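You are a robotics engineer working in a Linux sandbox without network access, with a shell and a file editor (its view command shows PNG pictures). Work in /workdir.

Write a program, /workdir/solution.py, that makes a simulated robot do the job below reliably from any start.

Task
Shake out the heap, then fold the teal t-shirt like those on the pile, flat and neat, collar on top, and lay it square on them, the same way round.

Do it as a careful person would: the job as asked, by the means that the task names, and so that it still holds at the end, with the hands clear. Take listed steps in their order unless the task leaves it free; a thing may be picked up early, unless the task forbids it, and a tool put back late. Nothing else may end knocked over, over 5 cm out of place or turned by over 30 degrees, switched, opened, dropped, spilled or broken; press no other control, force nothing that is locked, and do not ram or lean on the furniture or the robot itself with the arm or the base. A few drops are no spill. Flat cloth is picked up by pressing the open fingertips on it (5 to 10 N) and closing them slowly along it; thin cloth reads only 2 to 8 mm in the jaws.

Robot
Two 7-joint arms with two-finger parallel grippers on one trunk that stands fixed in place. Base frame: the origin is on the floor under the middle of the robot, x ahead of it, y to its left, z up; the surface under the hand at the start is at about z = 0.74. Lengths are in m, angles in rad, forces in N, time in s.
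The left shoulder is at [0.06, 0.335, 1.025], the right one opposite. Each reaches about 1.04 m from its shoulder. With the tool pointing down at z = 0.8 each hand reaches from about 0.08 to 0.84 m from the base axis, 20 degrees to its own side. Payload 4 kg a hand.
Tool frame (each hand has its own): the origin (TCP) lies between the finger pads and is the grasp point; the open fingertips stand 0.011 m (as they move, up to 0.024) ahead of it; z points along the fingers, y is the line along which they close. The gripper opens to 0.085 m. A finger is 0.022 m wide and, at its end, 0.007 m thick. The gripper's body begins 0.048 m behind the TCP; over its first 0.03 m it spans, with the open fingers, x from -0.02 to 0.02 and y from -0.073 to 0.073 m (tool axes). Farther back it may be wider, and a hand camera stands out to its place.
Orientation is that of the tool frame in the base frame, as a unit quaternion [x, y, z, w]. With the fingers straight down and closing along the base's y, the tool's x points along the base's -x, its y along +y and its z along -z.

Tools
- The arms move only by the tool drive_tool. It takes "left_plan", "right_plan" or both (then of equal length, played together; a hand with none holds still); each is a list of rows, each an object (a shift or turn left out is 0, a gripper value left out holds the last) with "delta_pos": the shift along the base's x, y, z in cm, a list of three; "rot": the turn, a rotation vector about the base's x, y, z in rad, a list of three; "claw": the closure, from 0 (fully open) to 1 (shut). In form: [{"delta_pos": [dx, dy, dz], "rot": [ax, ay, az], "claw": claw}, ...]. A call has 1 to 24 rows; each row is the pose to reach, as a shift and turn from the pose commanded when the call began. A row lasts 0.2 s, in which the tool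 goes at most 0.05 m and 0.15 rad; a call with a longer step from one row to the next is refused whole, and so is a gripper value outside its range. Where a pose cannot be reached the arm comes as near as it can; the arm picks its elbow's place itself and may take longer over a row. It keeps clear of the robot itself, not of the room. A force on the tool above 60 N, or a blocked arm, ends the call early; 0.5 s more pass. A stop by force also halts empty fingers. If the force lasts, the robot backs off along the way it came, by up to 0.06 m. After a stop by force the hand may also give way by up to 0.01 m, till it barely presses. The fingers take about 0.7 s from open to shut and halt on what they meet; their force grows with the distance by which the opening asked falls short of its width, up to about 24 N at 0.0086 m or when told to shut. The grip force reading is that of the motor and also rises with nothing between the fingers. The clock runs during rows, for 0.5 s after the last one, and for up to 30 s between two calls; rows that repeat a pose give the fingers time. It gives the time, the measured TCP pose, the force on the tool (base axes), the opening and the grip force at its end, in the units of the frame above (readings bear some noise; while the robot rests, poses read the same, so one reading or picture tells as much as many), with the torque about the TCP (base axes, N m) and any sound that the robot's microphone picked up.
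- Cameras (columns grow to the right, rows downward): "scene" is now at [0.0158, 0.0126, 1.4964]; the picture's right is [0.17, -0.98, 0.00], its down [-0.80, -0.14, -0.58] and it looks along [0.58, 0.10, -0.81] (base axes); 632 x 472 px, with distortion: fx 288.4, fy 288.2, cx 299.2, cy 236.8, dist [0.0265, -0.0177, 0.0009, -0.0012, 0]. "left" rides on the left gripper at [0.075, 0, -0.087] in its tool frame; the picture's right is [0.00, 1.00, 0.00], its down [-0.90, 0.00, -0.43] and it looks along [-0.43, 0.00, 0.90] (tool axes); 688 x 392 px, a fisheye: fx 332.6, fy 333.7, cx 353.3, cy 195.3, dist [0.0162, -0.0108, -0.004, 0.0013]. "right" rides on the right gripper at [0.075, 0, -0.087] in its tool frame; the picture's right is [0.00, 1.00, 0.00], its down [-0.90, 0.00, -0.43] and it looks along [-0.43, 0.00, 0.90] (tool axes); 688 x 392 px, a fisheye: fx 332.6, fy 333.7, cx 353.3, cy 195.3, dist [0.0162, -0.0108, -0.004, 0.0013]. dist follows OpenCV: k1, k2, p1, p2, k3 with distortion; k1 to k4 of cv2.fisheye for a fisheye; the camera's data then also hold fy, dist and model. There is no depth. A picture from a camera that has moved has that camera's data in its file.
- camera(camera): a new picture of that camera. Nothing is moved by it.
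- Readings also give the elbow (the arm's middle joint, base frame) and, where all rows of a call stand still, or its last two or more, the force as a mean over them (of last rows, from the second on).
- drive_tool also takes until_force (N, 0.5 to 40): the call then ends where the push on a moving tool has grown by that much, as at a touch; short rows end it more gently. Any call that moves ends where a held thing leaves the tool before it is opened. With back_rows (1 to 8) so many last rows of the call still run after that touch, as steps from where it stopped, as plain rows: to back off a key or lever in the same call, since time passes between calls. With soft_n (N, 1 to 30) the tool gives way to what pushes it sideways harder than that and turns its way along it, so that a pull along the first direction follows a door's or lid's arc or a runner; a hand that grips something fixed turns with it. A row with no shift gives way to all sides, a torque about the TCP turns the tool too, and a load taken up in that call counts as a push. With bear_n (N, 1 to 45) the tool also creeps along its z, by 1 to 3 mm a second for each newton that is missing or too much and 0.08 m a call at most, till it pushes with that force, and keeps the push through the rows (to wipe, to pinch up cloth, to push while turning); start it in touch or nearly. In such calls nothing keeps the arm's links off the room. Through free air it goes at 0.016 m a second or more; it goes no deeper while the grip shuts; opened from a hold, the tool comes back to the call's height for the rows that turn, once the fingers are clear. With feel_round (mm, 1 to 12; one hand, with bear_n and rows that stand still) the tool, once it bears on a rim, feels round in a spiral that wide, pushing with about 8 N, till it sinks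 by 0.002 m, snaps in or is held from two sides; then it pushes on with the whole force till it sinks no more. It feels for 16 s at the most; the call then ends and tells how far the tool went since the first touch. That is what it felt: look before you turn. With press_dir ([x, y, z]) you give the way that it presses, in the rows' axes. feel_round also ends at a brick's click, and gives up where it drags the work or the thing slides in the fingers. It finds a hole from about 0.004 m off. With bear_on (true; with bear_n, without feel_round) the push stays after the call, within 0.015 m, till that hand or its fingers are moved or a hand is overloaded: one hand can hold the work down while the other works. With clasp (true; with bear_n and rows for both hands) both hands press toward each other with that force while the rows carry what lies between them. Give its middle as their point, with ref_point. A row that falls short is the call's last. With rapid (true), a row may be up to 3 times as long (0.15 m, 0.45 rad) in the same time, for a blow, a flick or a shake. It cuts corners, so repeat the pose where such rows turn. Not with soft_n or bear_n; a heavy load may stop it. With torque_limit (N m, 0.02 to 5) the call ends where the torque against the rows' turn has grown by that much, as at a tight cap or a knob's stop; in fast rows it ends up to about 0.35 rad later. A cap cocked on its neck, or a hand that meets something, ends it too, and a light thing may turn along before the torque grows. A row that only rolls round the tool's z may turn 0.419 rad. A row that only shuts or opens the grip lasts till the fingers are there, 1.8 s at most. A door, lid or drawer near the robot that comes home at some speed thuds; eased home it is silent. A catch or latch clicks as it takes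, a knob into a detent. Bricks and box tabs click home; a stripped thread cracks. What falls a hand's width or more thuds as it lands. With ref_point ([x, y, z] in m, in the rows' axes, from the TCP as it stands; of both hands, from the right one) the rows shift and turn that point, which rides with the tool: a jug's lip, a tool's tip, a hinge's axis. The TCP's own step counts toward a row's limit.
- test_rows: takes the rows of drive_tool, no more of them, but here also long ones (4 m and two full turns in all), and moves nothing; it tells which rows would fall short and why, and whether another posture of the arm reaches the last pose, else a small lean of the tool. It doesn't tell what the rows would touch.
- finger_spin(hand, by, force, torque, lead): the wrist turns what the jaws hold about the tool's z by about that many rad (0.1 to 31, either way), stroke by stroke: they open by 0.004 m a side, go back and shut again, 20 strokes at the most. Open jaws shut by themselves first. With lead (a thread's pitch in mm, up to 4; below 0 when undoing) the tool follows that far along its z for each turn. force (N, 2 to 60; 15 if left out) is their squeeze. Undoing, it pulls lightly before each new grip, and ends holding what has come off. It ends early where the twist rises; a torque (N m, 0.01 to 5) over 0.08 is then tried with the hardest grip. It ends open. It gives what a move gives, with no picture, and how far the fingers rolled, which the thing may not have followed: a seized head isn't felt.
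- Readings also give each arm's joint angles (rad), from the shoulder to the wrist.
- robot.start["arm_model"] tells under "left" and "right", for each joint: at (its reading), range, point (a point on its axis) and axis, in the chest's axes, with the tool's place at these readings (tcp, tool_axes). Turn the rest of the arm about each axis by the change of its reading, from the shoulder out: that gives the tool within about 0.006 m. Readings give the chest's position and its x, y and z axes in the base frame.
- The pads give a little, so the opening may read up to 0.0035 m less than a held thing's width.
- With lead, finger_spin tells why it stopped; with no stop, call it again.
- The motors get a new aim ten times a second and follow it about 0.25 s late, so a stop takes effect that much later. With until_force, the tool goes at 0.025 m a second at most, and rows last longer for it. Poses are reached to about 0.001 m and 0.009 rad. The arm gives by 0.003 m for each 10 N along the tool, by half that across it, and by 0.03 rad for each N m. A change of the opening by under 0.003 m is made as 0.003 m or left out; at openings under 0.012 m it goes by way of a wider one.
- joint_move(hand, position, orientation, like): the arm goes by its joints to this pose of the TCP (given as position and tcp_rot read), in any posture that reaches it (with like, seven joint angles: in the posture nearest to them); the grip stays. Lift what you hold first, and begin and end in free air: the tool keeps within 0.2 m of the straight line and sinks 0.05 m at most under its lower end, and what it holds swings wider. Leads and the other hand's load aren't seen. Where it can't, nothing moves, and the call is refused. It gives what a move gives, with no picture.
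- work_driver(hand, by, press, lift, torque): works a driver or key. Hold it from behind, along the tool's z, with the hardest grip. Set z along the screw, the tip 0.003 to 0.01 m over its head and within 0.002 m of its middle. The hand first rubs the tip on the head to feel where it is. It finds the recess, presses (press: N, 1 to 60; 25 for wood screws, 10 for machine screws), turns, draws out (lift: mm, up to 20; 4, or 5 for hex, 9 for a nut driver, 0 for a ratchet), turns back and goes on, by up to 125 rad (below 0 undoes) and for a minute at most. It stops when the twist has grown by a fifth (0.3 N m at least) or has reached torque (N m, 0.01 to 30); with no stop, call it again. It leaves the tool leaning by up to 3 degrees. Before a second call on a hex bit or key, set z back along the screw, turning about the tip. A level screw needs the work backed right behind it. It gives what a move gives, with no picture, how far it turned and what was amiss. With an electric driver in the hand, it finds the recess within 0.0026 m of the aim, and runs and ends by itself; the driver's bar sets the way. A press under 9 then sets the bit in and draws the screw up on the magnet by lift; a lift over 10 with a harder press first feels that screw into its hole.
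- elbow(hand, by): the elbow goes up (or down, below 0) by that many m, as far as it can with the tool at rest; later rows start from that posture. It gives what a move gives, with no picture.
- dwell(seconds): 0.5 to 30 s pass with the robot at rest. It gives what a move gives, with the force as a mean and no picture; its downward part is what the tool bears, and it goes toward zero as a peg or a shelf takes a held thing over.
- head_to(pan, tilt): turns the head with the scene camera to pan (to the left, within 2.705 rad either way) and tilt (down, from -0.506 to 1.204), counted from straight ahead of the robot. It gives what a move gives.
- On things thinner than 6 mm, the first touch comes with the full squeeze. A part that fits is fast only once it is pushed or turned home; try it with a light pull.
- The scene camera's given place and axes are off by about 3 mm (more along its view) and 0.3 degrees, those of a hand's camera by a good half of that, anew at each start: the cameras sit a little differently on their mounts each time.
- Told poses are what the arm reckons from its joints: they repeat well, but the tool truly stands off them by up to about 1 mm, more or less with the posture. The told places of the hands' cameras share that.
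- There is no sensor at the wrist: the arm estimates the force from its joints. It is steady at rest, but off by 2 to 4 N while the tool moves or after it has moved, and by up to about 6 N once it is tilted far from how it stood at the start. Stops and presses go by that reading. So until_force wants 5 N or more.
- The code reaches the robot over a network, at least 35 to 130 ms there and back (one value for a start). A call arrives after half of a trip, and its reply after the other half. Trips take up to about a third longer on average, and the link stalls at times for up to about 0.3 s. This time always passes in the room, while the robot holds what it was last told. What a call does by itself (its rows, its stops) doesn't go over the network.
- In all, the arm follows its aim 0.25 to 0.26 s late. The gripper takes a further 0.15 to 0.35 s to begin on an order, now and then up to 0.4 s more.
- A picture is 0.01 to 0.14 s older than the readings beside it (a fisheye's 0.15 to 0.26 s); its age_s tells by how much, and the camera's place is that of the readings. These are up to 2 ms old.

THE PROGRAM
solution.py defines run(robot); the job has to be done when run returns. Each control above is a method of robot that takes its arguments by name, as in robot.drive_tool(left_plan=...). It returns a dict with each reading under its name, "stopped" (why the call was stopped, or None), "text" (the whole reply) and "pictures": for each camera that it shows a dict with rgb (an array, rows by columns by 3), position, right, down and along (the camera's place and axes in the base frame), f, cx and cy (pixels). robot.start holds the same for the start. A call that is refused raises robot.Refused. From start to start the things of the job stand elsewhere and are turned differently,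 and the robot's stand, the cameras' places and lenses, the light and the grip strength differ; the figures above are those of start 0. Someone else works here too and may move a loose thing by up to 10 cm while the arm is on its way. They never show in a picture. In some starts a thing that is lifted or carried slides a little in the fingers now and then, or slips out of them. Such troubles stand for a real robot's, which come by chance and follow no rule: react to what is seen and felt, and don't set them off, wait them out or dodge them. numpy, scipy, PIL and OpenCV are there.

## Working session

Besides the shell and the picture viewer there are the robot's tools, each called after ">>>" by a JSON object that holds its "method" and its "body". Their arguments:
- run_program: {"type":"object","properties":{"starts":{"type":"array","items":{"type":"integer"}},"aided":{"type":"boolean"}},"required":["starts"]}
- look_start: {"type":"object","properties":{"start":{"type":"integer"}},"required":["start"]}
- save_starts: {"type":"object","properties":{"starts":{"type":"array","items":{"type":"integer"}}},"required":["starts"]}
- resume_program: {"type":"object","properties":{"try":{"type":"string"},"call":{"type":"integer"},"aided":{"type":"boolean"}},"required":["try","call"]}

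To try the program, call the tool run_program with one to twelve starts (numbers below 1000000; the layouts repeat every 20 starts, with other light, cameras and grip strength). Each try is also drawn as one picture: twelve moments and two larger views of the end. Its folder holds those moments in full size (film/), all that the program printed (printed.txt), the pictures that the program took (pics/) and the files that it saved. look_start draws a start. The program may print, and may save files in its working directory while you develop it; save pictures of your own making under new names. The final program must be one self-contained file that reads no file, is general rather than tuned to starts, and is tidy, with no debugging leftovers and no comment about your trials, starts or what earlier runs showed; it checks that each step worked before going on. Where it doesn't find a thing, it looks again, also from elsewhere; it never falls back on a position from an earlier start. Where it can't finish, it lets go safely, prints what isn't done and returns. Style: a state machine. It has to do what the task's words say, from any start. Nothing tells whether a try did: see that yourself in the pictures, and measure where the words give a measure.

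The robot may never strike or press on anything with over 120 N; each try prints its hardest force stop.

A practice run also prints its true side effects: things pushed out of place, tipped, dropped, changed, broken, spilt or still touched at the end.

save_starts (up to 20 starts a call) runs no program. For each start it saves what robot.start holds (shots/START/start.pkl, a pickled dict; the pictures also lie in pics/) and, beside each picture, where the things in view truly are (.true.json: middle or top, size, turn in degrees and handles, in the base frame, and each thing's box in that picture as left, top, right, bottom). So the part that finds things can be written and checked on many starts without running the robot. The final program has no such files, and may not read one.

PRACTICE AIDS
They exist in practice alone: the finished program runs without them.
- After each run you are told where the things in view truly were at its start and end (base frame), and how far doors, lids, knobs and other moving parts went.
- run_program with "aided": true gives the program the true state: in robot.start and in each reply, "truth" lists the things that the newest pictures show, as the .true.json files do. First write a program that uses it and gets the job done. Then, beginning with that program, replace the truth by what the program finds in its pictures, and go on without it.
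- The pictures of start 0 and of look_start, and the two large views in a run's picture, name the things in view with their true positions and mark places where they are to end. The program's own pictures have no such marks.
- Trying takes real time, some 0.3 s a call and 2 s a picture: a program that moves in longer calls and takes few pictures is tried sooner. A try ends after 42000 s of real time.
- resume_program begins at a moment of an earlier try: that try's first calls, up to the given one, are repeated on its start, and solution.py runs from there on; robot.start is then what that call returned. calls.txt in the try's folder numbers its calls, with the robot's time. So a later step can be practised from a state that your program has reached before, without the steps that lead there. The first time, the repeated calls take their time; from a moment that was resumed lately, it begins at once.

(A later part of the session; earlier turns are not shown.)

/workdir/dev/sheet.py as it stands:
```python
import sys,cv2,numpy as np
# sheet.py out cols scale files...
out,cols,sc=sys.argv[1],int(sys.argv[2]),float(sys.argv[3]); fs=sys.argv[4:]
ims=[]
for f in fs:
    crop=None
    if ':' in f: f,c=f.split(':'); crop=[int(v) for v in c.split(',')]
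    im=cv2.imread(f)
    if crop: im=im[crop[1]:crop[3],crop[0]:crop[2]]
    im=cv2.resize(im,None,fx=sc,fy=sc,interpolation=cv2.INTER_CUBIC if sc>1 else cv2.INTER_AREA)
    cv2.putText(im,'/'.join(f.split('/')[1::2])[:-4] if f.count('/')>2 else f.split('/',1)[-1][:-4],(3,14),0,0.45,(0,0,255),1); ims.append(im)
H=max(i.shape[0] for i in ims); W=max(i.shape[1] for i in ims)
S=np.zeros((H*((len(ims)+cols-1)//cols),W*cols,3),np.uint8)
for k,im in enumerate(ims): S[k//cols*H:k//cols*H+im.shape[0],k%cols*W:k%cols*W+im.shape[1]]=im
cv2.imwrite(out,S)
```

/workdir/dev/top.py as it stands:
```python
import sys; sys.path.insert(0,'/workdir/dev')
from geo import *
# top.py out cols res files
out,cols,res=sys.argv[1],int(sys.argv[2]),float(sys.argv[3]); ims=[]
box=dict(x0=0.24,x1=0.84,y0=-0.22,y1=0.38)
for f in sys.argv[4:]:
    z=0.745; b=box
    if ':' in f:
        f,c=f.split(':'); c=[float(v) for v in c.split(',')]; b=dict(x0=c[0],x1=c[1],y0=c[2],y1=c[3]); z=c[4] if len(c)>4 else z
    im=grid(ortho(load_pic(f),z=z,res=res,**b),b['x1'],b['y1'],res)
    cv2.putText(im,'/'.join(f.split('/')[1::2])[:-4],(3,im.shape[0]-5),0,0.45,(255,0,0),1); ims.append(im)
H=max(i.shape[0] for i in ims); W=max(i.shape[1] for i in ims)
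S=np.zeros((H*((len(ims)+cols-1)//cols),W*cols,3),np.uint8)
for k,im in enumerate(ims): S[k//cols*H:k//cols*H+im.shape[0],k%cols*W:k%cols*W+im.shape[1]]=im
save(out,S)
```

View /workdir/pics/a.png

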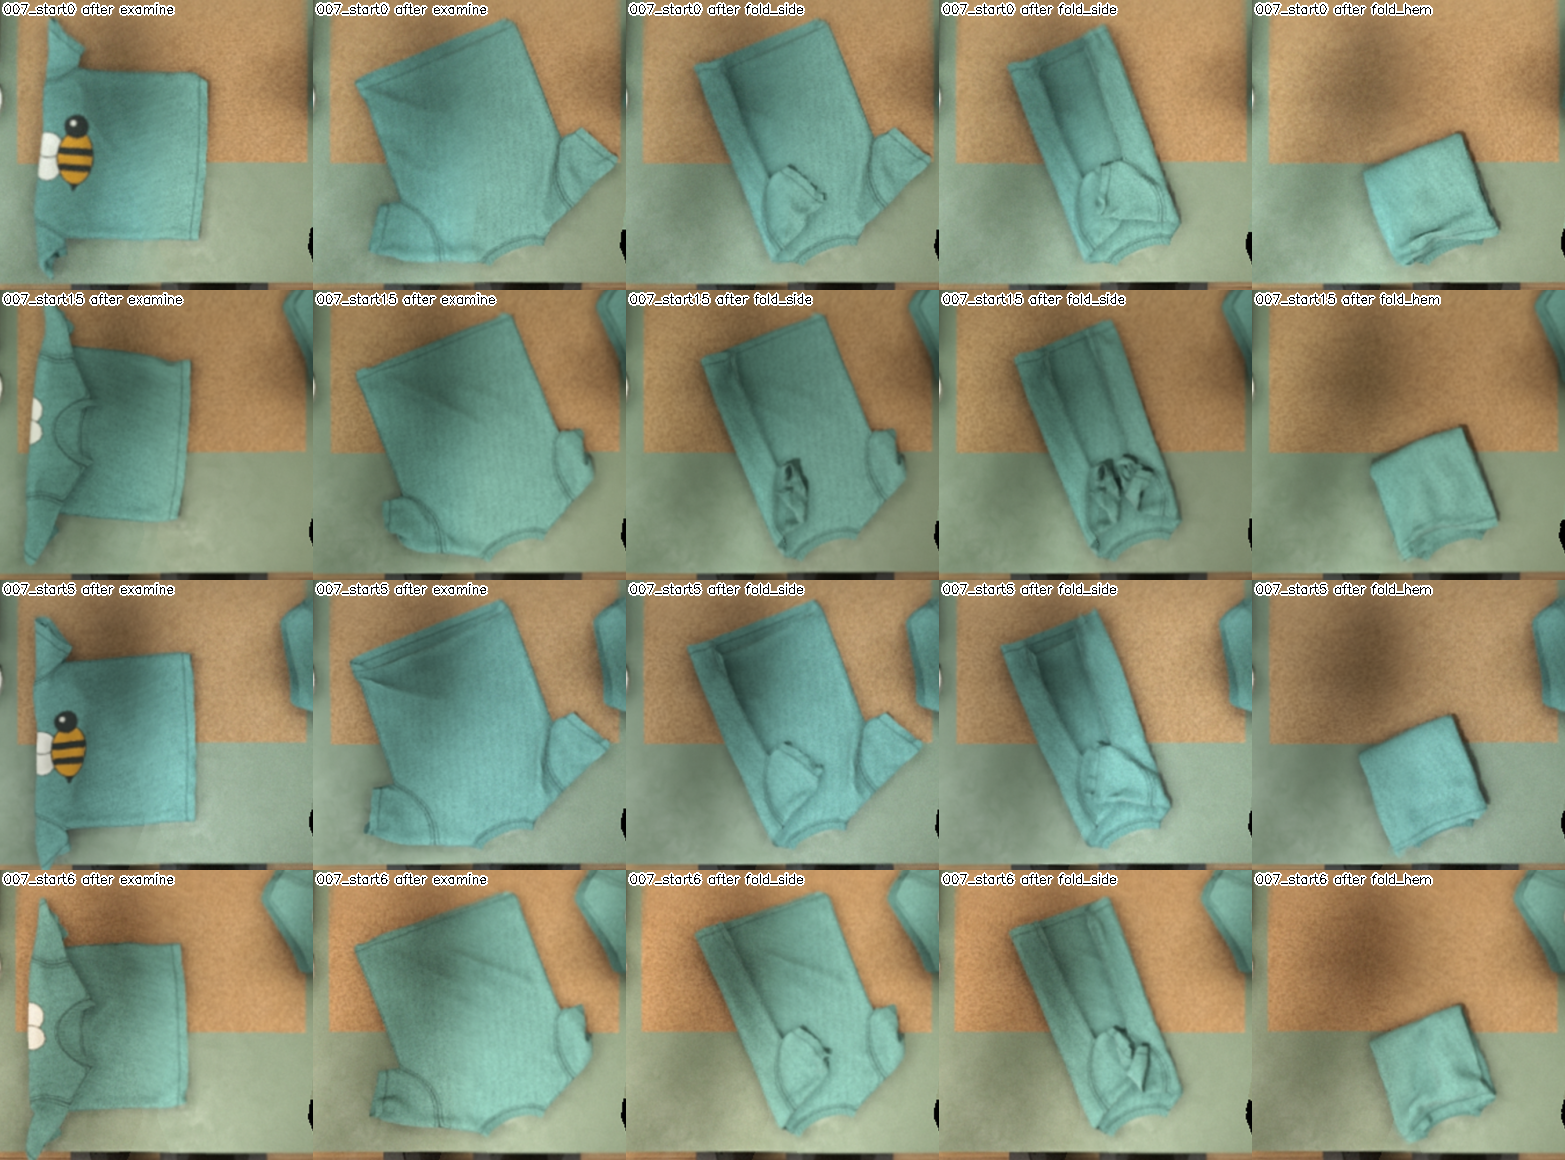

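```bash
cd /workdir && for s in 0 15; do echo "=== $s"; cut -c1-200 runs/007_start$s/log.txt | tail -52; done; python3 dev/sheet.py pics/b.png 3 0.9 runs/007_start0/pics/099_right.png runs/007_start0/pics/102_scene.png:200,0,560,260 runs/007_start0/pics/104_scene.png:200,0,632,260 runs/007_start0/pics/110_right.png runs/007_start0/pics/112_right.png $(ls runs/007_start15/pics/*right.png | tail -2)
```

```text
=== 0
#42 pinch/drive t=121.6 L p[0.688 0.014 0.767] F[ 4. -2.  6.] o0.0023 g23 ey0.14 j7 -0.8 R p[ 0.454 -0.16   0.766] F[ 0. -1.  6.] o0.0027 g20 ey-0.24 j7 -0.1 real 1496
    truth [[0.635, 0.177, 0.759], [0.699, 0.018, 0.754], [0.447, -0.163, 0.748], [0.389, 0.0, 0.754]] neck [0.304, -0.005, 0.742] top 0.765 open 0.77
#43 pinch/drive t=122.4 L p[0.686 0.017 0.768] F[ 0. -0. -0.] o0.0023 g23 ey0.14 j7 -0.8 R p[ 0.452 -0.16   0.771] F[-2.  0. -0.] o0.0027 g20 ey-0.24 j7 -0.1 real 1504
    truth [[0.635, 0.177, 0.759], [0.697, 0.021, 0.755], [0.445, -0.163, 0.753], [0.39, 0.0, 0.754]] neck [0.304, -0.005, 0.742] top 0.765 open 0.77
#44 fold_over/drive t=126.1 L p[0.661 0.086 0.778] F[2. 1. 0.] o0.0023 g22 ey0.25 j7 -0.4 R p[0.369 0.059 0.778] F[ 2. -1. -1.] o0.0027 g19 ey-0.04 j7 -0.8 real 1535
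    truth [[0.635, 0.177, 0.759], [0.673, 0.086, 0.766], [0.364, 0.051, 0.761], [0.389, 0.0, 0.752]] neck [0.305, -0.005, 0.742] top 0.77 open 0.57
#45 release/drive t=128.4 L p[0.653 0.104 0.827] F[-1. -0. -1.] o0.0222 g0 ey0.26 j7 -0.4 R p[0.362 0.078 0.828] F[ 2. -0. -2.] o0.0215 g0 ey-0.05 j7 -0.8 real 1548
    truth [[0.635, 0.177, 0.759], [0.67, 0.096, 0.755], [0.369, 0.061, 0.759], [0.389, -0.003, 0.749]] neck [0.305, -0.005, 0.742] top 0.767 open 0.58
#46 part/drive t=130.1 L p[0.653 0.103 0.827] F[-1.  1. -0.] o0.0222 g0 ey0.26 j7 -0.4 R p[ 0.364 -0.123  0.829] F[-1.  0.  0.] o0.0215 g0 ey-0.23 j7 -0.3 real 1549
#47 look_from/drive t=132.9 L p[0.419 0.211 1.131] F[ 1.  0. -2.] o0.0850 g0 ey0.36 j7 -0.5 R p[ 0.42 -0.05  1.13] F[-1.  0. -1.] o0.0850 g0 ey-0.30 j7 -1.0 real 1550
== after fold_side {'pile': Pile(frame=Frame(origin=array([ 0.712, -0.3  ]), angle=np.float64(3.0486993234354056), match=np.float64(0.9573117969426017)), width=0.16948746486358757, length=0.1880244213
#48 hover/drive t=138.2 L p[0.629 0.197 0.817] F[2. 0. 0.] o0.0331 g0 ey0.20 j7 -1.9 R p[0.675 0.069 0.817] F[-2. -1.  0.] o0.0331 g0 ey-0.11 j7 -1.7 real 1556
#49 pinch/drive t=139.3 L p[0.627 0.197 0.777] F[ 2. -1.  1.] o0.0331 g0 ey0.20 j7 -1.9 R p[0.675 0.07  0.777] F[-2.  2.  0.] o0.0331 g0 ey-0.10 j7 -1.7 real 1560
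    truth [[0.635, 0.176, 0.758], [0.671, 0.095, 0.755], [0.369, 0.061, 0.759], [0.389, -0.003, 0.749]] neck [0.305, -0.005, 0.742] top 0.767 open 0.58
#50 pinch/drive t=140.5 L p[0.627 0.197 0.77 ] F[1. 1. 1.] o0.0331 g0 ey0.20 j7 -1.9 R p[0.675 0.069 0.77 ] F[ 0. -1.  0.] o0.0331 g0 ey-0.10 j7 -1.7 real 1568
    truth [[0.636, 0.175, 0.749], [0.671, 0.094, 0.756], [0.369, 0.061, 0.759], [0.389, -0.003, 0.749]] neck [0.305, -0.005, 0.742] top 0.767 open 0.58
#51 pinch/drive t=142.4 L p[0.614 0.191 0.768] F[4. 1. 6.] o0.0023 g19 ey0.20 j7 -1.9 R p[0.661 0.064 0.768] F[-0.  0.  7.] o0.0027 g17 ey-0.10 j7 -1.7 real 1588
    truth [[0.628, 0.176, 0.758], [0.657, 0.079, 0.754], [0.37, 0.061, 0.759], [0.39, -0.002, 0.749]] neck [0.305, -0.005, 0.742] top 0.767 open 0.58
#52 pinch/drive t=143.9 L p[0.612 0.19  0.771] F[3. 1. 0.] o0.0023 g20 ey0.20 j7 -1.9 R p[0.66  0.064 0.771] F[ 0. -0. -1.] o0.0027 g17 ey-0.10 j7 -1.7 real 1603
    truth [[0.625, 0.173, 0.76], [0.656, 0.078, 0.757], [0.37, 0.061, 0.759], [0.389, -0.003, 0.749]] neck [0.305, -0.005, 0.742] top 0.766 open 0.57
#53 fold_over/drive t=147.7 L p[0.305 0.075 0.787] F[ 2. -1. -0.] o0.0023 g20 ey0.14 j7 -2.3 R p[ 0.355 -0.053  0.787] F[-0. -0.  1.] o0.0027 g18 ey-0.15 j7 -1.8 real 1638
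    truth [[0.307, 0.054, 0.77], [0.35, -0.039, 0.772], [0.369, 0.06, 0.758], [0.389, -0.003, 0.745]] neck [0.305, -0.005, 0.742] top 0.78 open 0.29
#54 release/drive t=149.4 L p[0.288 0.067 0.837] F[ 1.  0. -3.] o0.0222 g0 ey0.17 j7 -2.4 R p[ 0.336 -0.06   0.837] F[-0.  0. -0.] o0.0215 g0 ey-0.18 j7 -1.8 real 1654
    truth [[0.296, 0.048, 0.752], [0.327, -0.051, 0.75], [0.37, 0.06, 0.758], [0.389, -0.003, 0.745]] neck [0.306, -0.005, 0.742] top 0.776 open 0.3
#55 look_from/drive t=153.2 L p[0.42  0.211 1.13 ] F[ 1. -1. -2.] o0.0846 g0 ey0.39 j7 -0.7 R p[ 0.419 -0.05   1.131] F[-2.  0.  0.] o0.0846 g0 ey-0.29 j7 -1.0 real 1658
== after fold_hem {'pile': Pile(frame=Frame(origin=array([ 0.712, -0.3  ]), angle=np.float64(3.0486993234354056), match=np.float64(0.9573117969426017)), width=0.16948746486358757, length=0.18802442135
variant V4
package 0.010046954852675871 0.19207358038510317 0.09555999760757887 0.09545226826925383
#56 hover/drive t=157.7 L p[0.448 0.122 0.824] F[1. 1. 1.] o0.0374 g0 ey0.13 j7 -2.0 R p[0.492 0.007 0.824] F[-1.  0.  0.] o0.0374 g0 ey-0.12 j7 -1.7 real 1663
#57 raise_elbows/elbow t=159.5 L p[0.447 0.123 0.825] F[ 2.  1. -0.] o0.0374 g0 ey0.21 j7 -2.4 R p[0.492 0.007 0.824] F[-1. -1. -0.] o0.0374 g0 ey-0.12 j7 -1.7 real 1664
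#58 pinch/drive t=160.5 L p[0.448 0.124 0.785] F[ 2. -0.  0.] o0.0374 g0 ey0.20 j7 -2.3 R p[0.49  0.008 0.785] F[ 0. -2.  0.] o0.0374 g0 ey-0.11 j7 -1.7 real 1668
    truth [[0.296, 0.048, 0.752], [0.327, -0.051, 0.75], [0.37, 0.06, 0.758], [0.389, -0.003, 0.745]] neck [0.306, -0.005, 0.742] top 0.775 open 0.3
#59 pinch/drive t=161.6 L p[0.448 0.123 0.776] F[2. 1. 2.] o0.0374 g0 ey0.20 j7 -2.3 R p[0.49  0.008 0.776] F[ 0. -0.  0.] o0.0374 g0 ey-0.11 j7 -1.7 real 1679
    truth [[0.297, 0.049, 0.752], [0.327, -0.051, 0.75], [0.37, 0.06, 0.758], [0.389, -0.003, 0.745]] neck [0.306, -0.005, 0.742] top 0.776 open 0.3
#60 pinch/drive t=163.7 L p[0.431 0.117 0.773] F[3. 1. 4.] o0.0043 g24 ey0.19 j7 -2.4 R p[0.474 0.002 0.773] F[-0.  2.  6.] o0.0082 g4 ey-0.11 j7 -1.7 real 1708
    truth [[0.295, 0.05, 0.751], [0.327, -0.052, 0.75], [0.368, 0.06, 0.758], [0.387, -0.003, 0.745]] neck [0.304, -0.005, 0.742] top 0.776 open 0.28
#61 pinch/drive t=164.4 L p[0.429 0.117 0.778] F[ 2. -0. -1.] o0.0043 g24 ey0.19 j7 -2.4 R p[0.473 0.001 0.778] F[-2.  3. -0.] o0.0082 g3 ey-0.11 j7 -1.7 real 1719
    truth [[0.294, 0.05, 0.751], [0.326, -0.052, 0.75], [0.367, 0.06, 0.758], [0.386, -0.004, 0.745]] neck [0.303, -0.005, 0.742] top 0.775 open 0.28
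#62 stack/drive t=167.2 L p[0.367 0.093 1.024] F[2. 0. 0.] o0.0043 g24 ey0.27 j7 -2.5 R p[ 0.41  -0.022  1.023] F[-0.  1. -3.] o0.0074 g3 ey-0.20 j7 -1.8 real 1749
    truth [[0.339, 0.107, 0.845], [0.4, -0.038, 0.831], [0.361, 0.051, 0.879], [0.405, 0.023, 0.874]] neck [0.408, 0.035, 0.808] top 1.014 open 0.11
    truth [[0.341, 0.108, 0.845], [0.402, -0.037, 0.831], [0.363, 0.051, 0.878], [0.407, 0.023, 0.874]] neck [0.413, 0.037, 0.809] top 1.014 open 0.11
#63 stack/drive t=171.7 L p[ 0.737 -0.233  0.956] F[ 2.  0. -3.] o0.0039 g24 ey0.09 j7 -2.2 R p[ 0.737 -0.365  0.961] F[-0.  1. -1.] o0.0074 g2 ey-0.33 j7 -1.5 real 1794
    truth [[0.735, -0.235, 0.769], [0.725, -0.381, 0.767], [0.731, -0.282, 0.813], [0.749, -0.322, 0.811]] neck [0.751, -0.306, 0.748] top 0.953 open 0.11
    truth [[0.735, -0.235, 0.769], [0.725, -0.381, 0.767], [0.731, -0.282, 0.813], [0.749, -0.322, 0.811]] neck [0.752, -0.306, 0.748] top 0.953 open 0.11
#64 trail/drive t=173.8 L p[ 0.549 -0.221  0.818] F[ 3. -1.  3.] o0.0043 g24 ey0.04 j7 -2.3 R p[ 0.539 -0.346  0.817] F[ 0.  0. -1.] o0.0082 g3 ey-0.28 j7 -1.3 real 1824
    truth [[0.703, -0.224, 0.79], [0.695, -0.387, 0.78], [0.667, -0.275, 0.786], [0.665, -0.318, 0.793]] neck [0.725, -0.306, 0.772] top 0.813 open 0.31
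#65 release/drive t=175.8 L p[ 0.529 -0.219  0.866] F[-1. -0. -1.] o0.0304 g0 ey0.04 j7 -2.3 R p[ 0.519 -0.344  0.867] F[1. 1. 1.] o0.0300 g0 ey-0.28 j7 -1.4 real 1850
    truth [[0.704, -0.224, 0.789], [0.695, -0.386, 0.779], [0.667, -0.275, 0.785], [0.665, -0.318, 0.793]] neck [0.724, -0.306, 0.769] top 0.815 open 0.33
#66 stack/drive t=178.8 L p[0.5   0.1   1.024] F[ 2. -0. -1.] o0.0850 g0 ey0.28 j7 -0.6 R p[ 0.519 -0.344  0.866] F[ 0.  0. -0.] o0.0300 g0 ey-0.28 j7 -1.4 real 1852
#67 look_from/drive t=182.3 L p[0.5   0.1   1.024] F[ 2. -0.  2.] o0.0850 g0 ey0.28 j7 -0.6 R p[ 0.568 -0.292  1.01 ] F[ 0.  1. -1.] o0.0850 g0 ey-0.32 j7 -0.1 real 1854
#68 look_from/drive t=184.2 L p[0.5   0.1   1.023] F[2. 0. 3.] o0.0850 g0 ey0.28 j7 -0.6 R p[ 0.468 -0.171  0.929] F[-0.  0. -1.] o0.0850 g0 ey-0.27 j7 -0.9 real 1856
== after stack {'pile': Pile(frame=Frame(origin=array([ 0.712, -0.3  ]), angle=np.float64(3.0486993234354056), match=np.float64(0.9573117969426017)), width=0.16948746486358757, length=0.18802442135510
=== 15
#42 pinch/drive t=120.8 L p[0.679 0.012 0.766] F[ 1. -3.  5.] o0.0024 g25 ey0.14 j7 -0.8 R p[ 0.468 -0.107  0.769] F[ 0. -2.  7.] o0.0056 g3 ey-0.20 j7 -0.1 real 1514
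    truth [[0.632, 0.159, 0.75], [0.694, 0.017, 0.746], [0.457, -0.111, 0.74], [0.397, 0.059, 0.756]] neck [0.299, -0.005, 0.742] top 0.78 open 0.72
#43 pinch/drive t=122.2 L p[0.677 0.015 0.768] F[ 0. -1. -1.] o0.0024 g25 ey0.14 j7 -0.8 R p[ 0.467 -0.105  0.775] F[1. 1. 1.] o0.0024 g25 ey-0.20 j7 -0.1 real 1529
    truth [[0.632, 0.16, 0.75], [0.691, 0.02, 0.748], [0.455, -0.108, 0.741], [0.397, 0.059, 0.756]] neck [0.299, -0.005, 0.742] top 0.78 open 0.71
#44 fold_over/drive t=124.4 L p[0.655 0.073 0.778] F[1. 1. 1.] o0.0024 g25 ey0.25 j7 -0.5 R p[0.419 0.017 0.778] F[0. 1. 0.] o0.0024 g25 ey-0.06 j7 -0.6 real 1550
    truth [[0.632, 0.16, 0.75], [0.672, 0.072, 0.759], [0.42, -0.01, 0.775], [0.397, 0.059, 0.756]] neck [0.299, -0.005, 0.742] top 0.78 open 0.57
#45 release/drive t=126.3 L p[0.648 0.092 0.827] F[ 1. -0.  1.] o0.0224 g0 ey0.26 j7 -0.5 R p[0.412 0.035 0.828] F[-2.  4. -0.] o0.0224 g0 ey-0.07 j7 -0.6 real 1564
    truth [[0.632, 0.16, 0.75], [0.67, 0.079, 0.754], [0.418, -0.006, 0.774], [0.397, 0.059, 0.756]] neck [0.299, -0.005, 0.742] top 0.78 open 0.57
#46 part/drive t=127.9 L p[0.648 0.092 0.828] F[ 1. -0.  1.] o0.0224 g0 ey0.26 j7 -0.5 R p[ 0.414 -0.136  0.829] F[ 0. -1.  2.] o0.0224 g0 ey-0.23 j7 -0.1 real 1567
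#47 look_from/drive t=131.4 L p[0.42 0.21 1.13] F[ 1.  1. -0.] o0.0851 g0 ey0.36 j7 -0.6 R p[ 0.42  -0.05   1.129] F[ 2. -2.  2.] o0.0851 g0 ey-0.29 j7 -1.0 real 1569
== after fold_side {'pile': Pile(frame=Frame(origin=array([ 0.767, -0.227]), angle=np.float64(-2.784098207339955), match=np.float64(0.9445894981143023)), width=0.16982398284443684, length=0.1879034567
#48 hover/drive t=136.8 L p[0.627 0.189 0.818] F[-0.  0.  0.] o0.0333 g0 ey0.21 j7 -2.0 R p[0.673 0.06  0.817] F[1. 0. 3.] o0.0333 g0 ey-0.11 j7 -1.7 real 1575
#49 pinch/drive t=138.6 L p[0.627 0.188 0.777] F[0. 0. 0.] o0.0333 g0 ey0.20 j7 -1.9 R p[0.674 0.06  0.777] F[ 0. -0.  0.] o0.0333 g0 ey-0.10 j7 -1.7 real 1582
    truth [[0.632, 0.159, 0.75], [0.67, 0.08, 0.752], [0.418, -0.006, 0.774], [0.397, 0.059, 0.756]] neck [0.299, -0.005, 0.742] top 0.78 open 0.57
#50 pinch/drive t=139.7 L p[0.627 0.187 0.768] F[-0. -0.  1.] o0.0333 g0 ey0.20 j7 -1.9 R p[0.674 0.06  0.768] F[ 0.  1. -0.] o0.0333 g0 ey-0.10 j7 -1.7 real 1590
    truth [[0.632, 0.159, 0.749], [0.668, 0.078, 0.755], [0.418, -0.006, 0.774], [0.397, 0.059, 0.756]] neck [0.299, -0.005, 0.742] top 0.78 open 0.57
#51 pinch/drive t=141.7 L p[0.613 0.182 0.768] F[1. 0. 6.] o0.0024 g24 ey0.20 j7 -1.9 R p[0.659 0.055 0.768] F[1. 2. 8.] o0.0056 g4 ey-0.10 j7 -1.7 real 1611
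    truth [[0.621, 0.156, 0.755], [0.66, 0.074, 0.756], [0.418, -0.006, 0.774], [0.397, 0.059, 0.756]] neck [0.299, -0.005, 0.742] top 0.781 open 0.56
#52 pinch/drive t=143.1 L p[0.611 0.182 0.772] F[ 0. -0.  0.] o0.0024 g25 ey0.20 j7 -2.0 R p[0.658 0.054 0.77 ] F[ 1. -1.  0.] o0.0032 g25 ey-0.10 j7 -1.7 real 1626
    truth [[0.62, 0.155, 0.759], [0.654, 0.075, 0.76], [0.418, -0.006, 0.774], [0.397, 0.059, 0.756]] neck [0.299, -0.005, 0.742] top 0.781 open 0.56
#53 fold_over/drive t=146.9 L p[0.301 0.068 0.787] F[ 0. -1.  1.] o0.0024 g25 ey0.14 j7 -2.4 R p[ 0.347 -0.061  0.786] F[0. 2. 0.] o0.0032 g24 ey-0.15 j7 -1.8 real 1660
    truth [[0.306, 0.042, 0.77], [0.337, -0.042, 0.774], [0.411, -0.01, 0.765], [0.397, 0.059, 0.754]] neck [0.299, -0.005, 0.742] top 0.778 open 0.28
#54 release/drive t=148.8 L p[0.282 0.06  0.838] F[0. 0. 0.] o0.0216 g0 ey0.17 j7 -2.5 R p[ 0.329 -0.068  0.837] F[1. 1. 1.] o0.0221 g0 ey-0.18 j7 -1.8 real 1679
    truth [[0.29, 0.037, 0.747], [0.319, -0.049, 0.746], [0.412, -0.009, 0.765], [0.397, 0.059, 0.754]] neck [0.299, -0.005, 0.742] top 0.778 open 0.29
#55 look_from/drive t=152.6 L p[0.42  0.21  1.129] F[-1.  0.  0.] o0.0851 g0 ey0.39 j7 -0.6 R p[ 0.42  -0.05   1.129] F[1. 0. 2.] o0.0851 g0 ey-0.29 j7 -1.0 real 1683
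== after fold_hem {'pile': Pile(frame=Frame(origin=array([ 0.767, -0.227]), angle=np.float64(-2.784098207339955), match=np.float64(0.9445894981143023)), width=0.16982398284443684, length=0.18790345672
variant V4
package 0.009505721506731313 0.19351352677096195 0.09107315079932672 0.09084275419738819
#56 hover/drive t=157.2 L p[0.445 0.114 0.825] F[0. 1. 0.] o0.0376 g0 ey0.13 j7 -2.0 R p[ 0.489 -0.003  0.824] F[ 2.  2. -0.] o0.0376 g0 ey-0.12 j7 -1.7 real 1687
#57 raise_elbows/elbow t=158.2 L p[0.446 0.114 0.825] F[-0.  0.  0.] o0.0376 g0 ey0.15 j7 -2.1 R p[ 0.489 -0.002  0.825] F[ 2.  2. -1.] o0.0376 g0 ey-0.12 j7 -1.7 real 1688
#58 pinch/drive t=159.2 L p[0.446 0.115 0.785] F[ 0. -0.  1.] o0.0376 g0 ey0.14 j7 -2.0 R p[ 0.488 -0.001  0.785] F[1. 2. 0.] o0.0376 g0 ey-0.11 j7 -1.7 real 1693
    truth [[0.29, 0.037, 0.747], [0.319, -0.049, 0.746], [0.413, -0.009, 0.764], [0.397, 0.059, 0.754]] neck [0.299, -0.005, 0.742] top 0.775 open 0.29
#59 pinch/drive t=160.3 L p[0.445 0.115 0.779] F[1. 0. 2.] o0.0376 g0 ey0.14 j7 -2.0 R p[ 0.488 -0.001  0.776] F[-0.  2.  1.] o0.0376 g0 ey-0.11 j7 -1.7 real 1706
    truth [[0.291, 0.037, 0.747], [0.319, -0.049, 0.746], [0.414, -0.008, 0.763], [0.397, 0.059, 0.753]] neck [0.299, -0.005, 0.742] top 0.774 open 0.29
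#60 pinch/drive t=162.3 L p[0.429 0.108 0.776] F[1. 0. 6.] o0.0048 g16 ey0.14 j7 -2.0 R p[ 0.473 -0.007  0.773] F[2. 2. 4.] o0.0083 g4 ey-0.11 j7 -1.7 real 1731
    truth [[0.292, 0.039, 0.747], [0.322, -0.049, 0.746], [0.414, -0.008, 0.763], [0.397, 0.058, 0.754]] neck [0.299, -0.004, 0.742] top 0.774 open 0.27
#61 pinch/drive t=163.1 L p[0.428 0.108 0.782] F[0. 0. 1.] o0.0048 g17 ey0.14 j7 -2.1 R p[ 0.471 -0.008  0.777] F[ 0. -0.  2.] o0.0080 g3 ey-0.11 j7 -1.7 real 1742
    truth [[0.291, 0.039, 0.747], [0.321, -0.049, 0.746], [0.413, -0.008, 0.765], [0.396, 0.058, 0.754]] neck [0.299, -0.004, 0.742] top 0.775 open 0.27
#62 stack/drive t=165.3 L p[0.363 0.085 1.026] F[ 1.  1. -0.] o0.0048 g16 ey0.24 j7 -2.5 R p[ 0.407 -0.033  1.025] F[0. 1. 1.] o0.0077 g3 ey-0.21 j7 -1.8 real 1772
    truth [[0.348, 0.108, 0.841], [0.391, -0.036, 0.838], [0.384, -0.012, 0.91], [0.361, 0.052, 0.901]] neck [0.409, 0.039, 0.806] top 1.012 open 0.12
    truth [[0.351, 0.108, 0.841], [0.394, -0.037, 0.838], [0.385, -0.012, 0.909], [0.363, 0.052, 0.9]] neck [0.418, 0.042, 0.807] top 1.012 open 0.13
#63 stack/drive t=169.5 L p[ 0.762 -0.152  0.96 ] F[0. 0. 0.] o0.0045 g15 ey0.10 j7 -2.4 R p[ 0.811 -0.275  0.964] F[1. 0. 1.] o0.0045 g23 ey-0.29 j7 -1.2 real 1822
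    truth [[0.781, -0.174, 0.776], [0.807, -0.299, 0.774], [0.795, -0.271, 0.842], [0.765, -0.206, 0.841]] neck [0.806, -0.216, 0.749] top 0.954 open 0.12
    truth [[0.784, -0.174, 0.777], [0.804, -0.299, 0.774], [0.795, -0.27, 0.842], [0.765, -0.206, 0.84]] neck [0.809, -0.215, 0.75] top 0.954 open 0.13
#64 trail/drive t=171.6 L p[ 0.586 -0.224  0.822] F[2. 2. 2.] o0.0045 g15 ey0.02 j7 -2.6 R p[ 0.631 -0.344  0.822] F[ 1. -0.  1.] o0.0040 g23 ey-0.29 j7 -1.0 real 1854
    truth [[0.727, -0.174, 0.786], [0.773, -0.314, 0.787], [0.716, -0.298, 0.785], [0.691, -0.235, 0.792]] neck [0.78, -0.222, 0.762] top 0.812 open 0.31
#65 release/drive t=172.9 L p[ 0.566 -0.231  0.87 ] F[1. 2. 1.] o0.0304 g0 ey0.02 j7 -2.6 R p[ 0.612 -0.351  0.87 ] F[ 0. -0. -1.] o0.0301 g0 ey-0.29 j7 -1.0 real 1869
    truth [[0.727, -0.174, 0.786], [0.773, -0.314, 0.787], [0.716, -0.298, 0.785], [0.691, -0.235, 0.792]] neck [0.779, -0.223, 0.761] top 0.813 open 0.33
#66 stack/drive t=176.5 L p[0.499 0.099 1.025] F[ 0. -0.  0.] o0.0851 g0 ey0.23 j7 -0.4 R p[ 0.612 -0.351  0.87 ] F[-0.  1. -1.] o0.0301 g0 ey-0.29 j7 -1.0 real 1871
#67 look_from/drive t=179.3 L p[0.5   0.1   1.024] F[ 0. -0.  0.] o0.0851 g0 ey0.23 j7 -0.4 R p[ 0.628 -0.26   1.01 ] F[2. 0. 1.] o0.0851 g0 ey-0.30 j7 -0.2 real 1873
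#68 look_from/drive t=181.2 L p[0.5   0.1   1.024] F[ 0. -0.  0.] o0.0851 g0 ey0.24 j7 -0.4 R p[ 0.529 -0.14   0.929] F[2. 2. 0.] o0.0851 g0 ey-0.24 j7 -0.7 real 1875
== after stack {'pile': Pile(frame=Frame(origin=array([ 0.767, -0.227]), angle=np.float64(-2.784098207339955), match=np.float64(0.9445894981143023)), width=0.16982398284443684, length=0.18790345672202
```

View /workdir/pics/b.png

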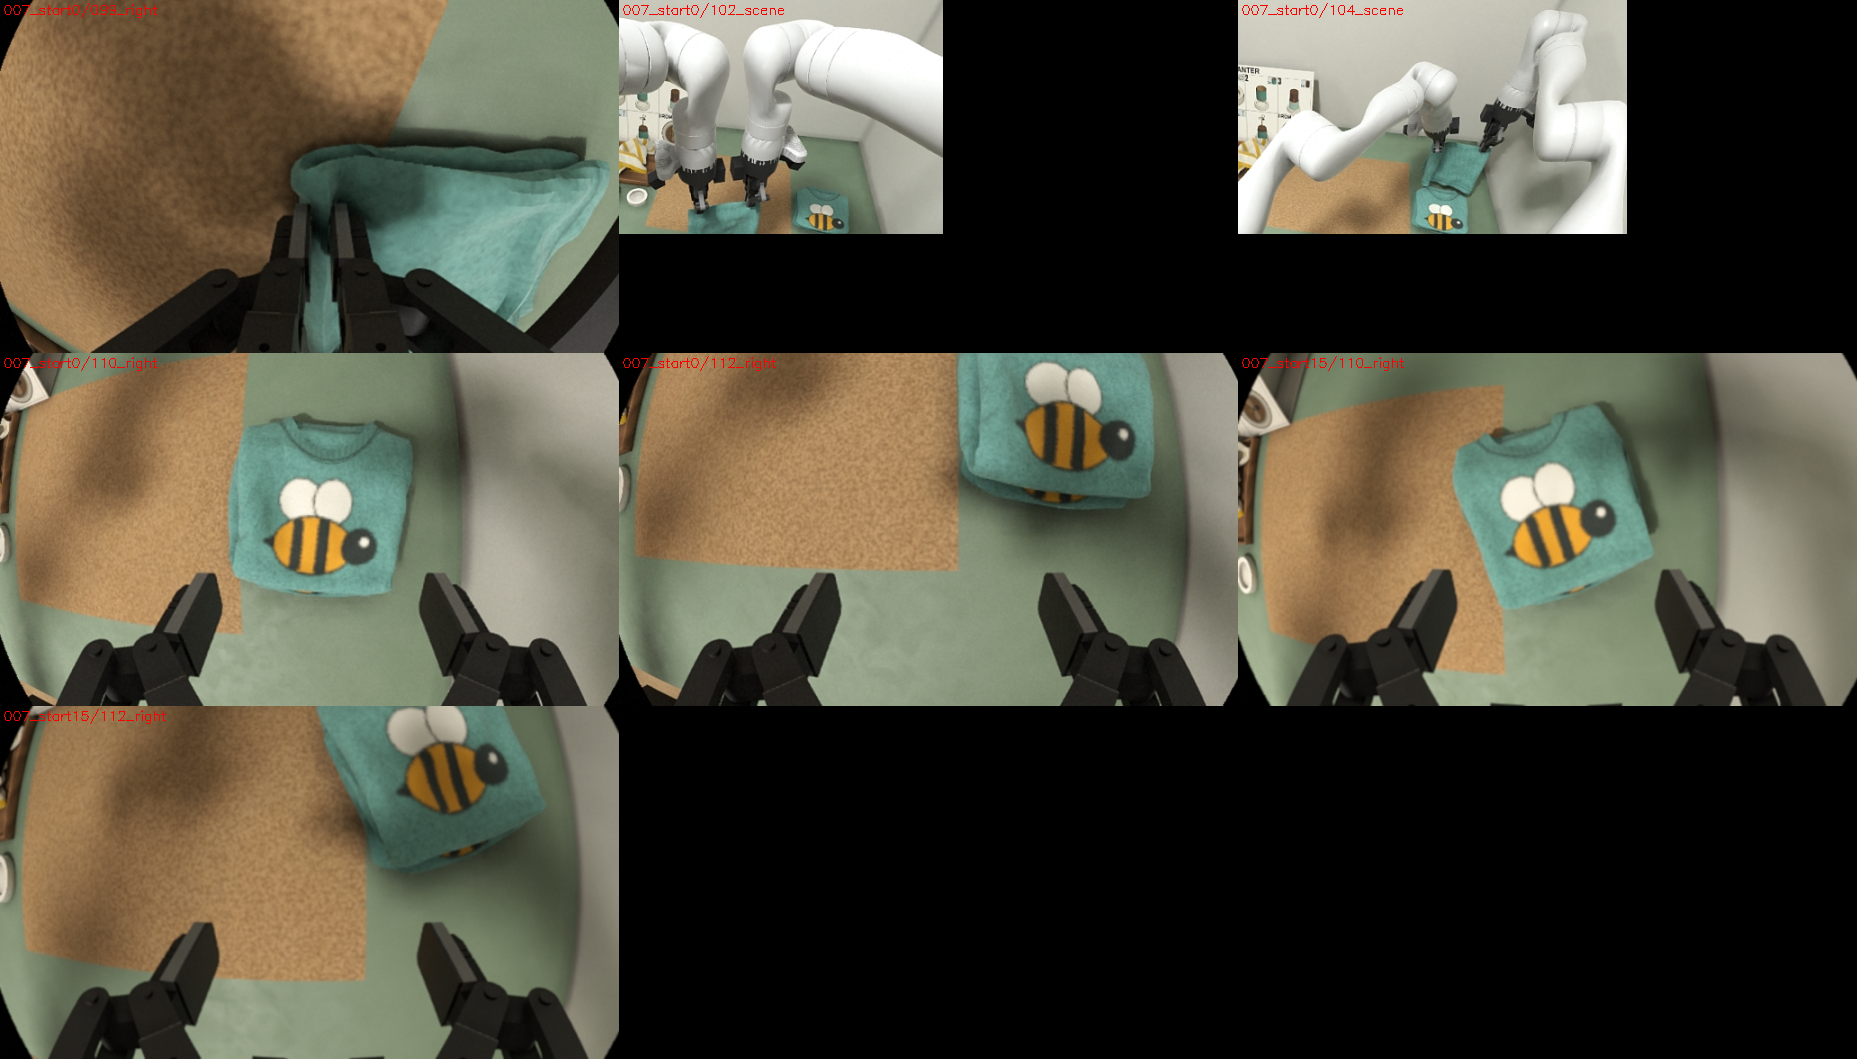

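```bash
cd /workdir && ls shots/0 shots/0/pics; python3 -c "
import json
d=json.load(open('shots/0/pics/000_scene.true.json'))
for t in (d if isinstance(d,list) else d.values()): print(t)
"; tail -20 runs/007_start0/printed.txt; cat runs/007_start0/pics/110_right.json | head -50; tail -5 runs/007_start0/calls.txt
```

```text
shots/0:
pics
start.pkl

shots/0/pics:
000_left.json
000_left.png
000_left.true.json
000_right.json
000_right.png
000_right.true.json
000_scene.json
000_scene.png
000_scene.true.json
0.0
[{'name': 'teal t-shirt', 'centre': [0.549, 0.041, 0.774], 'corners': [[0.454, -0.005, 0.743], [0.584, -0.073, 0.748], [0.634, 0.104, 0.749], [0.487, 0.123, 0.754]], 'top_z': 0.857, 'own_corners': [[0.645, 0.072, 0.743], [0.553, 0.076, 0.741], [0.48, 0.113, 0.744], [0.583, -0.054, 0.741]], 'lies_open': 0.23, 'neck': [0.454, 0.001, 0.751], 'box': [289, 209, 355, 267]}, {'name': 'folded teal t-shirt', 'centre': [0.616, -0.29, 0.77], 'size': [0.18, 0.199, 0.02], 'yaw': -95.0, 'tilt': 0, 'foot_top_z': [0.76, 0.781], 'box': [397, 207, 456, 261]}, {'name': 'folded teal t-shirt', 'centre': [0.622, -0.286, 0.75], 'size': [0.18, 0.199, 0.02], 'yaw': -98.0, 'tilt': 0, 'foot_top_z': [0.737, 0.762], 'box': [393, 212, 448, 262]}, {'name': 'pot saucer', 'centre': [0.567, 0.37, 0.749], 'size': [0.076, 0.076, 0.018], 'yaw': -90.0, 'tilt': 0, 'foot_top_z': [0.74, 0.758], 'box': [209, 209, 233, 230]}]
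{"position": [0.598, -0.2917, 1.1219], "right": [0.0012, -1.0, 0.0039], "down": [-1.0, -0.0012, -0.006], "along": [0.006, -0.0039, -1.0], "f": 332.6, "cx": 353.3, "cy": 195.3, "fy": 333.7, "dist": [0.0162, -0.0108, -0.004, 0.0013], "model": "fisheye", "age_s": 0.24}86 178.8 s drive_tool
87 182.3 s drive_tool
88 182.4 s camera
89 184.2 s drive_tool
90 184.2 s camera
```

```bash
cd /workdir && for s in 5 6; do echo "=== $s"; cut -c1-200 runs/007_start$s/log.txt | grep -A16 variant; done; python3 dev/top.py pics/b.png 2 0.0005 runs/007_start0/pics/013_right.png:0.48,0.76,-0.43,-0.15,0.778 runs/007_start0/pics/110_right.png:0.48,0.76,-0.43,-0.15,0.79 runs/007_start15/pics/013_right.png:0.53,0.83,-0.41,-0.11,0.778 runs/007_start15/pics/110_right.png:0.53,0.83,-0.41,-0.11,0.79
```

```text
=== 5
variant V1
package 0.011598771883161808 0.19381382178827802 0.0927461073730501 0.08987204284554486
#56 hover/drive t=155.7 L p[0.286 0.072 0.825] F[-1.  1. -1.] o0.0446 g0 ey0.17 j7 -2.5 R p[ 0.33  -0.044  0.825] F[-0. -3.  3.] o0.0452 g0 ey-0.16 j7 -1.9 real 1642
#57 pinch/drive t=156.8 L p[0.287 0.073 0.785] F[-2. -1.  0.] o0.0446 g0 ey0.15 j7 -2.4 R p[ 0.33  -0.044  0.784] F[1. 0. 1.] o0.0452 g0 ey-0.14 j7 -1.9 real 1647
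    truth [[0.29, 0.062, 0.755], [0.322, -0.027, 0.75], [0.363, 0.073, 0.758], [0.407, 0.0, 0.747]] neck [0.303, 0.009, 0.742] top 0.772 open 0.29
#58 pinch/drive t=158.0 L p[0.287 0.073 0.777] F[-0.  1.  1.] o0.0446 g0 ey0.14 j7 -2.4 R p[ 0.33  -0.044  0.779] F[1. 0. 0.] o0.0452 g0 ey-0.14 j7 -1.9 real 1661
    truth [[0.289, 0.062, 0.754], [0.322, -0.027, 0.75], [0.363, 0.073, 0.758], [0.407, 0.0, 0.747]] neck [0.303, 0.009, 0.742] top 0.771 open 0.29
#59 pinch/drive t=160.0 L p[0.307 0.08  0.771] F[-4. -2.  8.] o0.0026 g7 ey0.14 j7 -2.4 R p[ 0.351 -0.036  0.774] F[ 2. -3.  4.] o0.0026 g7 ey-0.13 j7 -1.8 real 1685
    truth [[0.308, 0.069, 0.747], [0.335, -0.027, 0.751], [0.365, 0.074, 0.759], [0.407, -0.001, 0.747]] neck [0.307, 0.012, 0.742] top 0.772 open 0.27
#60 pinch/drive t=160.8 L p[0.307 0.08  0.777] F[-2. -0. -1.] o0.0026 g7 ey0.15 j7 -2.4 R p[ 0.35  -0.036  0.781] F[1. 0. 0.] o0.0026 g7 ey-0.14 j7 -1.8 real 1695
    truth [[0.308, 0.069, 0.752], [0.334, -0.027, 0.756], [0.365, 0.074, 0.759], [0.408, 0.0, 0.747]] neck [0.307, 0.013, 0.742] top 0.773 open 0.28
#61 stack/drive t=163.8 L p[0.401 0.116 1.014] F[-1. -2. -0.] o0.0026 g7 ey0.25 j7 -2.4 R p[ 0.445 -0.001  1.015] F[ 1. -2.  0.] o0.0026 g7 ey-0.18 j7 -1.8 real 1725
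    truth [[0.403, 0.103, 0.987], [0.431, 0.02, 0.965], [0.364, 0.073, 0.758], [0.405, -0.003, 0.747]] neck [0.304, 0.01, 0.742] top 1.005 open 0.21
#62 stack/drive t=167.4 L p[ 0.475 -0.198  0.963] F[-1.  0. -0.] o0.0026 g6 ey0.04 j7 -2.5 R p[ 0.489 -0.32   0.963] F[ 2. -1.  2.] o0.0026 g7 ey-0.29 j7 -1.3 real 1757
    truth [[0.473, -0.21, 0.932], [0.48, -0.298, 0.909], [0.469, -0.165, 0.759], [0.428, -0.239, 0.746]] neck [0.386, -0.143, 0.742] top 0.954 open 0.26
#63 trail/drive t=169.5 L p[ 0.656 -0.172  0.817] F[-1.  1. -1.] o0.0026 g7 ey0.06 j7 -2.3 R p[ 0.675 -0.299  0.818] F[-1.  0.  3.] o0.0026 g7 ey-0.27 j7 -1.3 real 1779
    truth [[0.657, -0.187, 0.79], [0.648, -0.279, 0.788], [0.469, -0.168, 0.759], [0.438, -0.247, 0.746]] neck [0.384, -0.158, 0.742] top 0.825 open 0.47
=== 6
variant V1
package 0.014168487165767641 0.1921369369343578 0.08870552078886045 0.08943551376697075
#56 hover/drive t=156.9 L p[0.287 0.054 0.824] F[0. 1. 1.] o0.0448 g0 ey0.16 j7 -2.5 R p[ 0.334 -0.061  0.825] F[ 1.  0. -1.] o0.0444 g0 ey-0.17 j7 -1.8 real 1711
#57 pinch/drive t=157.8 L p[0.289 0.056 0.785] F[0. 0. 2.] o0.0448 g0 ey0.14 j7 -2.5 R p[ 0.334 -0.06   0.784] F[ 0. -0. -2.] o0.0444 g0 ey-0.15 j7 -1.8 real 1715
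    truth [[0.272, 0.045, 0.742], [0.328, -0.04, 0.752], [0.418, -0.02, 0.761], [0.417, 0.005, 0.75]] neck [0.308, -0.003, 0.742] top 0.78 open 0.28
#58 pinch/drive t=159.0 L p[0.289 0.056 0.781] F[1. 1. 2.] o0.0448 g0 ey0.14 j7 -2.4 R p[ 0.334 -0.06   0.774] F[-0.  1. -1.] o0.0444 g0 ey-0.14 j7 -1.8 real 1725
    truth [[0.272, 0.046, 0.742], [0.328, -0.041, 0.751], [0.418, -0.021, 0.76], [0.417, 0.005, 0.75]] neck [0.308, -0.003, 0.742] top 0.779 open 0.28
#59 pinch/drive t=161.0 L p[0.308 0.063 0.776] F[-2. -0.  5.] o0.0032 g36 ey0.14 j7 -2.4 R p[ 0.355 -0.052  0.771] F[-2. -1.  8.] o0.0028 g12 ey-0.14 j7 -1.8 real 1747
    truth [[0.287, 0.052, 0.757], [0.342, -0.04, 0.749], [0.42, -0.019, 0.761], [0.419, 0.006, 0.75]] neck [0.312, -0.002, 0.742] top 0.781 open 0.27
#60 pinch/drive t=161.8 L p[0.308 0.064 0.783] F[-1.  1.  1.] o0.0032 g36 ey0.14 j7 -2.4 R p[ 0.355 -0.052  0.776] F[ 0.  0. -0.] o0.0028 g12 ey-0.14 j7 -1.8 real 1758
    truth [[0.287, 0.05, 0.762], [0.342, -0.04, 0.755], [0.42, -0.018, 0.762], [0.419, 0.007, 0.75]] neck [0.312, -0.002, 0.742] top 0.781 open 0.27
#61 stack/drive t=164.8 L p[0.402 0.1   1.014] F[-1.  2.  2.] o0.0032 g36 ey0.24 j7 -2.4 R p[ 0.448 -0.015  1.014] F[-0.  0. -0.] o0.0028 g12 ey-0.19 j7 -1.8 real 1790
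    truth [[0.389, 0.088, 0.998], [0.432, -0.004, 0.996], [0.415, -0.02, 0.768], [0.416, 0.006, 0.755]] neck [0.31, -0.002, 0.742] top 1.01 open 0.22
#62 stack/drive t=168.5 L p[ 0.526 -0.228  0.961] F[1. 1. 2.] o0.0032 g35 ey0.04 j7 -2.6 R p[ 0.586 -0.341  0.961] F[ 0.  1. -0.] o0.0028 g12 ey-0.30 j7 -0.9 real 1828
    truth [[0.513, -0.237, 0.944], [0.57, -0.332, 0.942], [0.501, -0.278, 0.764], [0.521, -0.258, 0.751]] neck [0.443, -0.184, 0.742] top 0.956 open 0.27
#63 trail/drive t=170.7 L p[ 0.689 -0.14   0.816] F[-2.  0.  2.] o0.0032 g36 ey0.08 j7 -2.6 R p[ 0.751 -0.252  0.816] F[ 0. -0.  1.] o0.0028 g13 ey-0.27 j7 -1.1 real 1856
    truth [[0.679, -0.154, 0.801], [0.737, -0.245, 0.802], [0.516, -0.282, 0.765], [0.532, -0.259, 0.75]] neck [0.442, -0.199, 0.742] top 0.829 open 0.44
```

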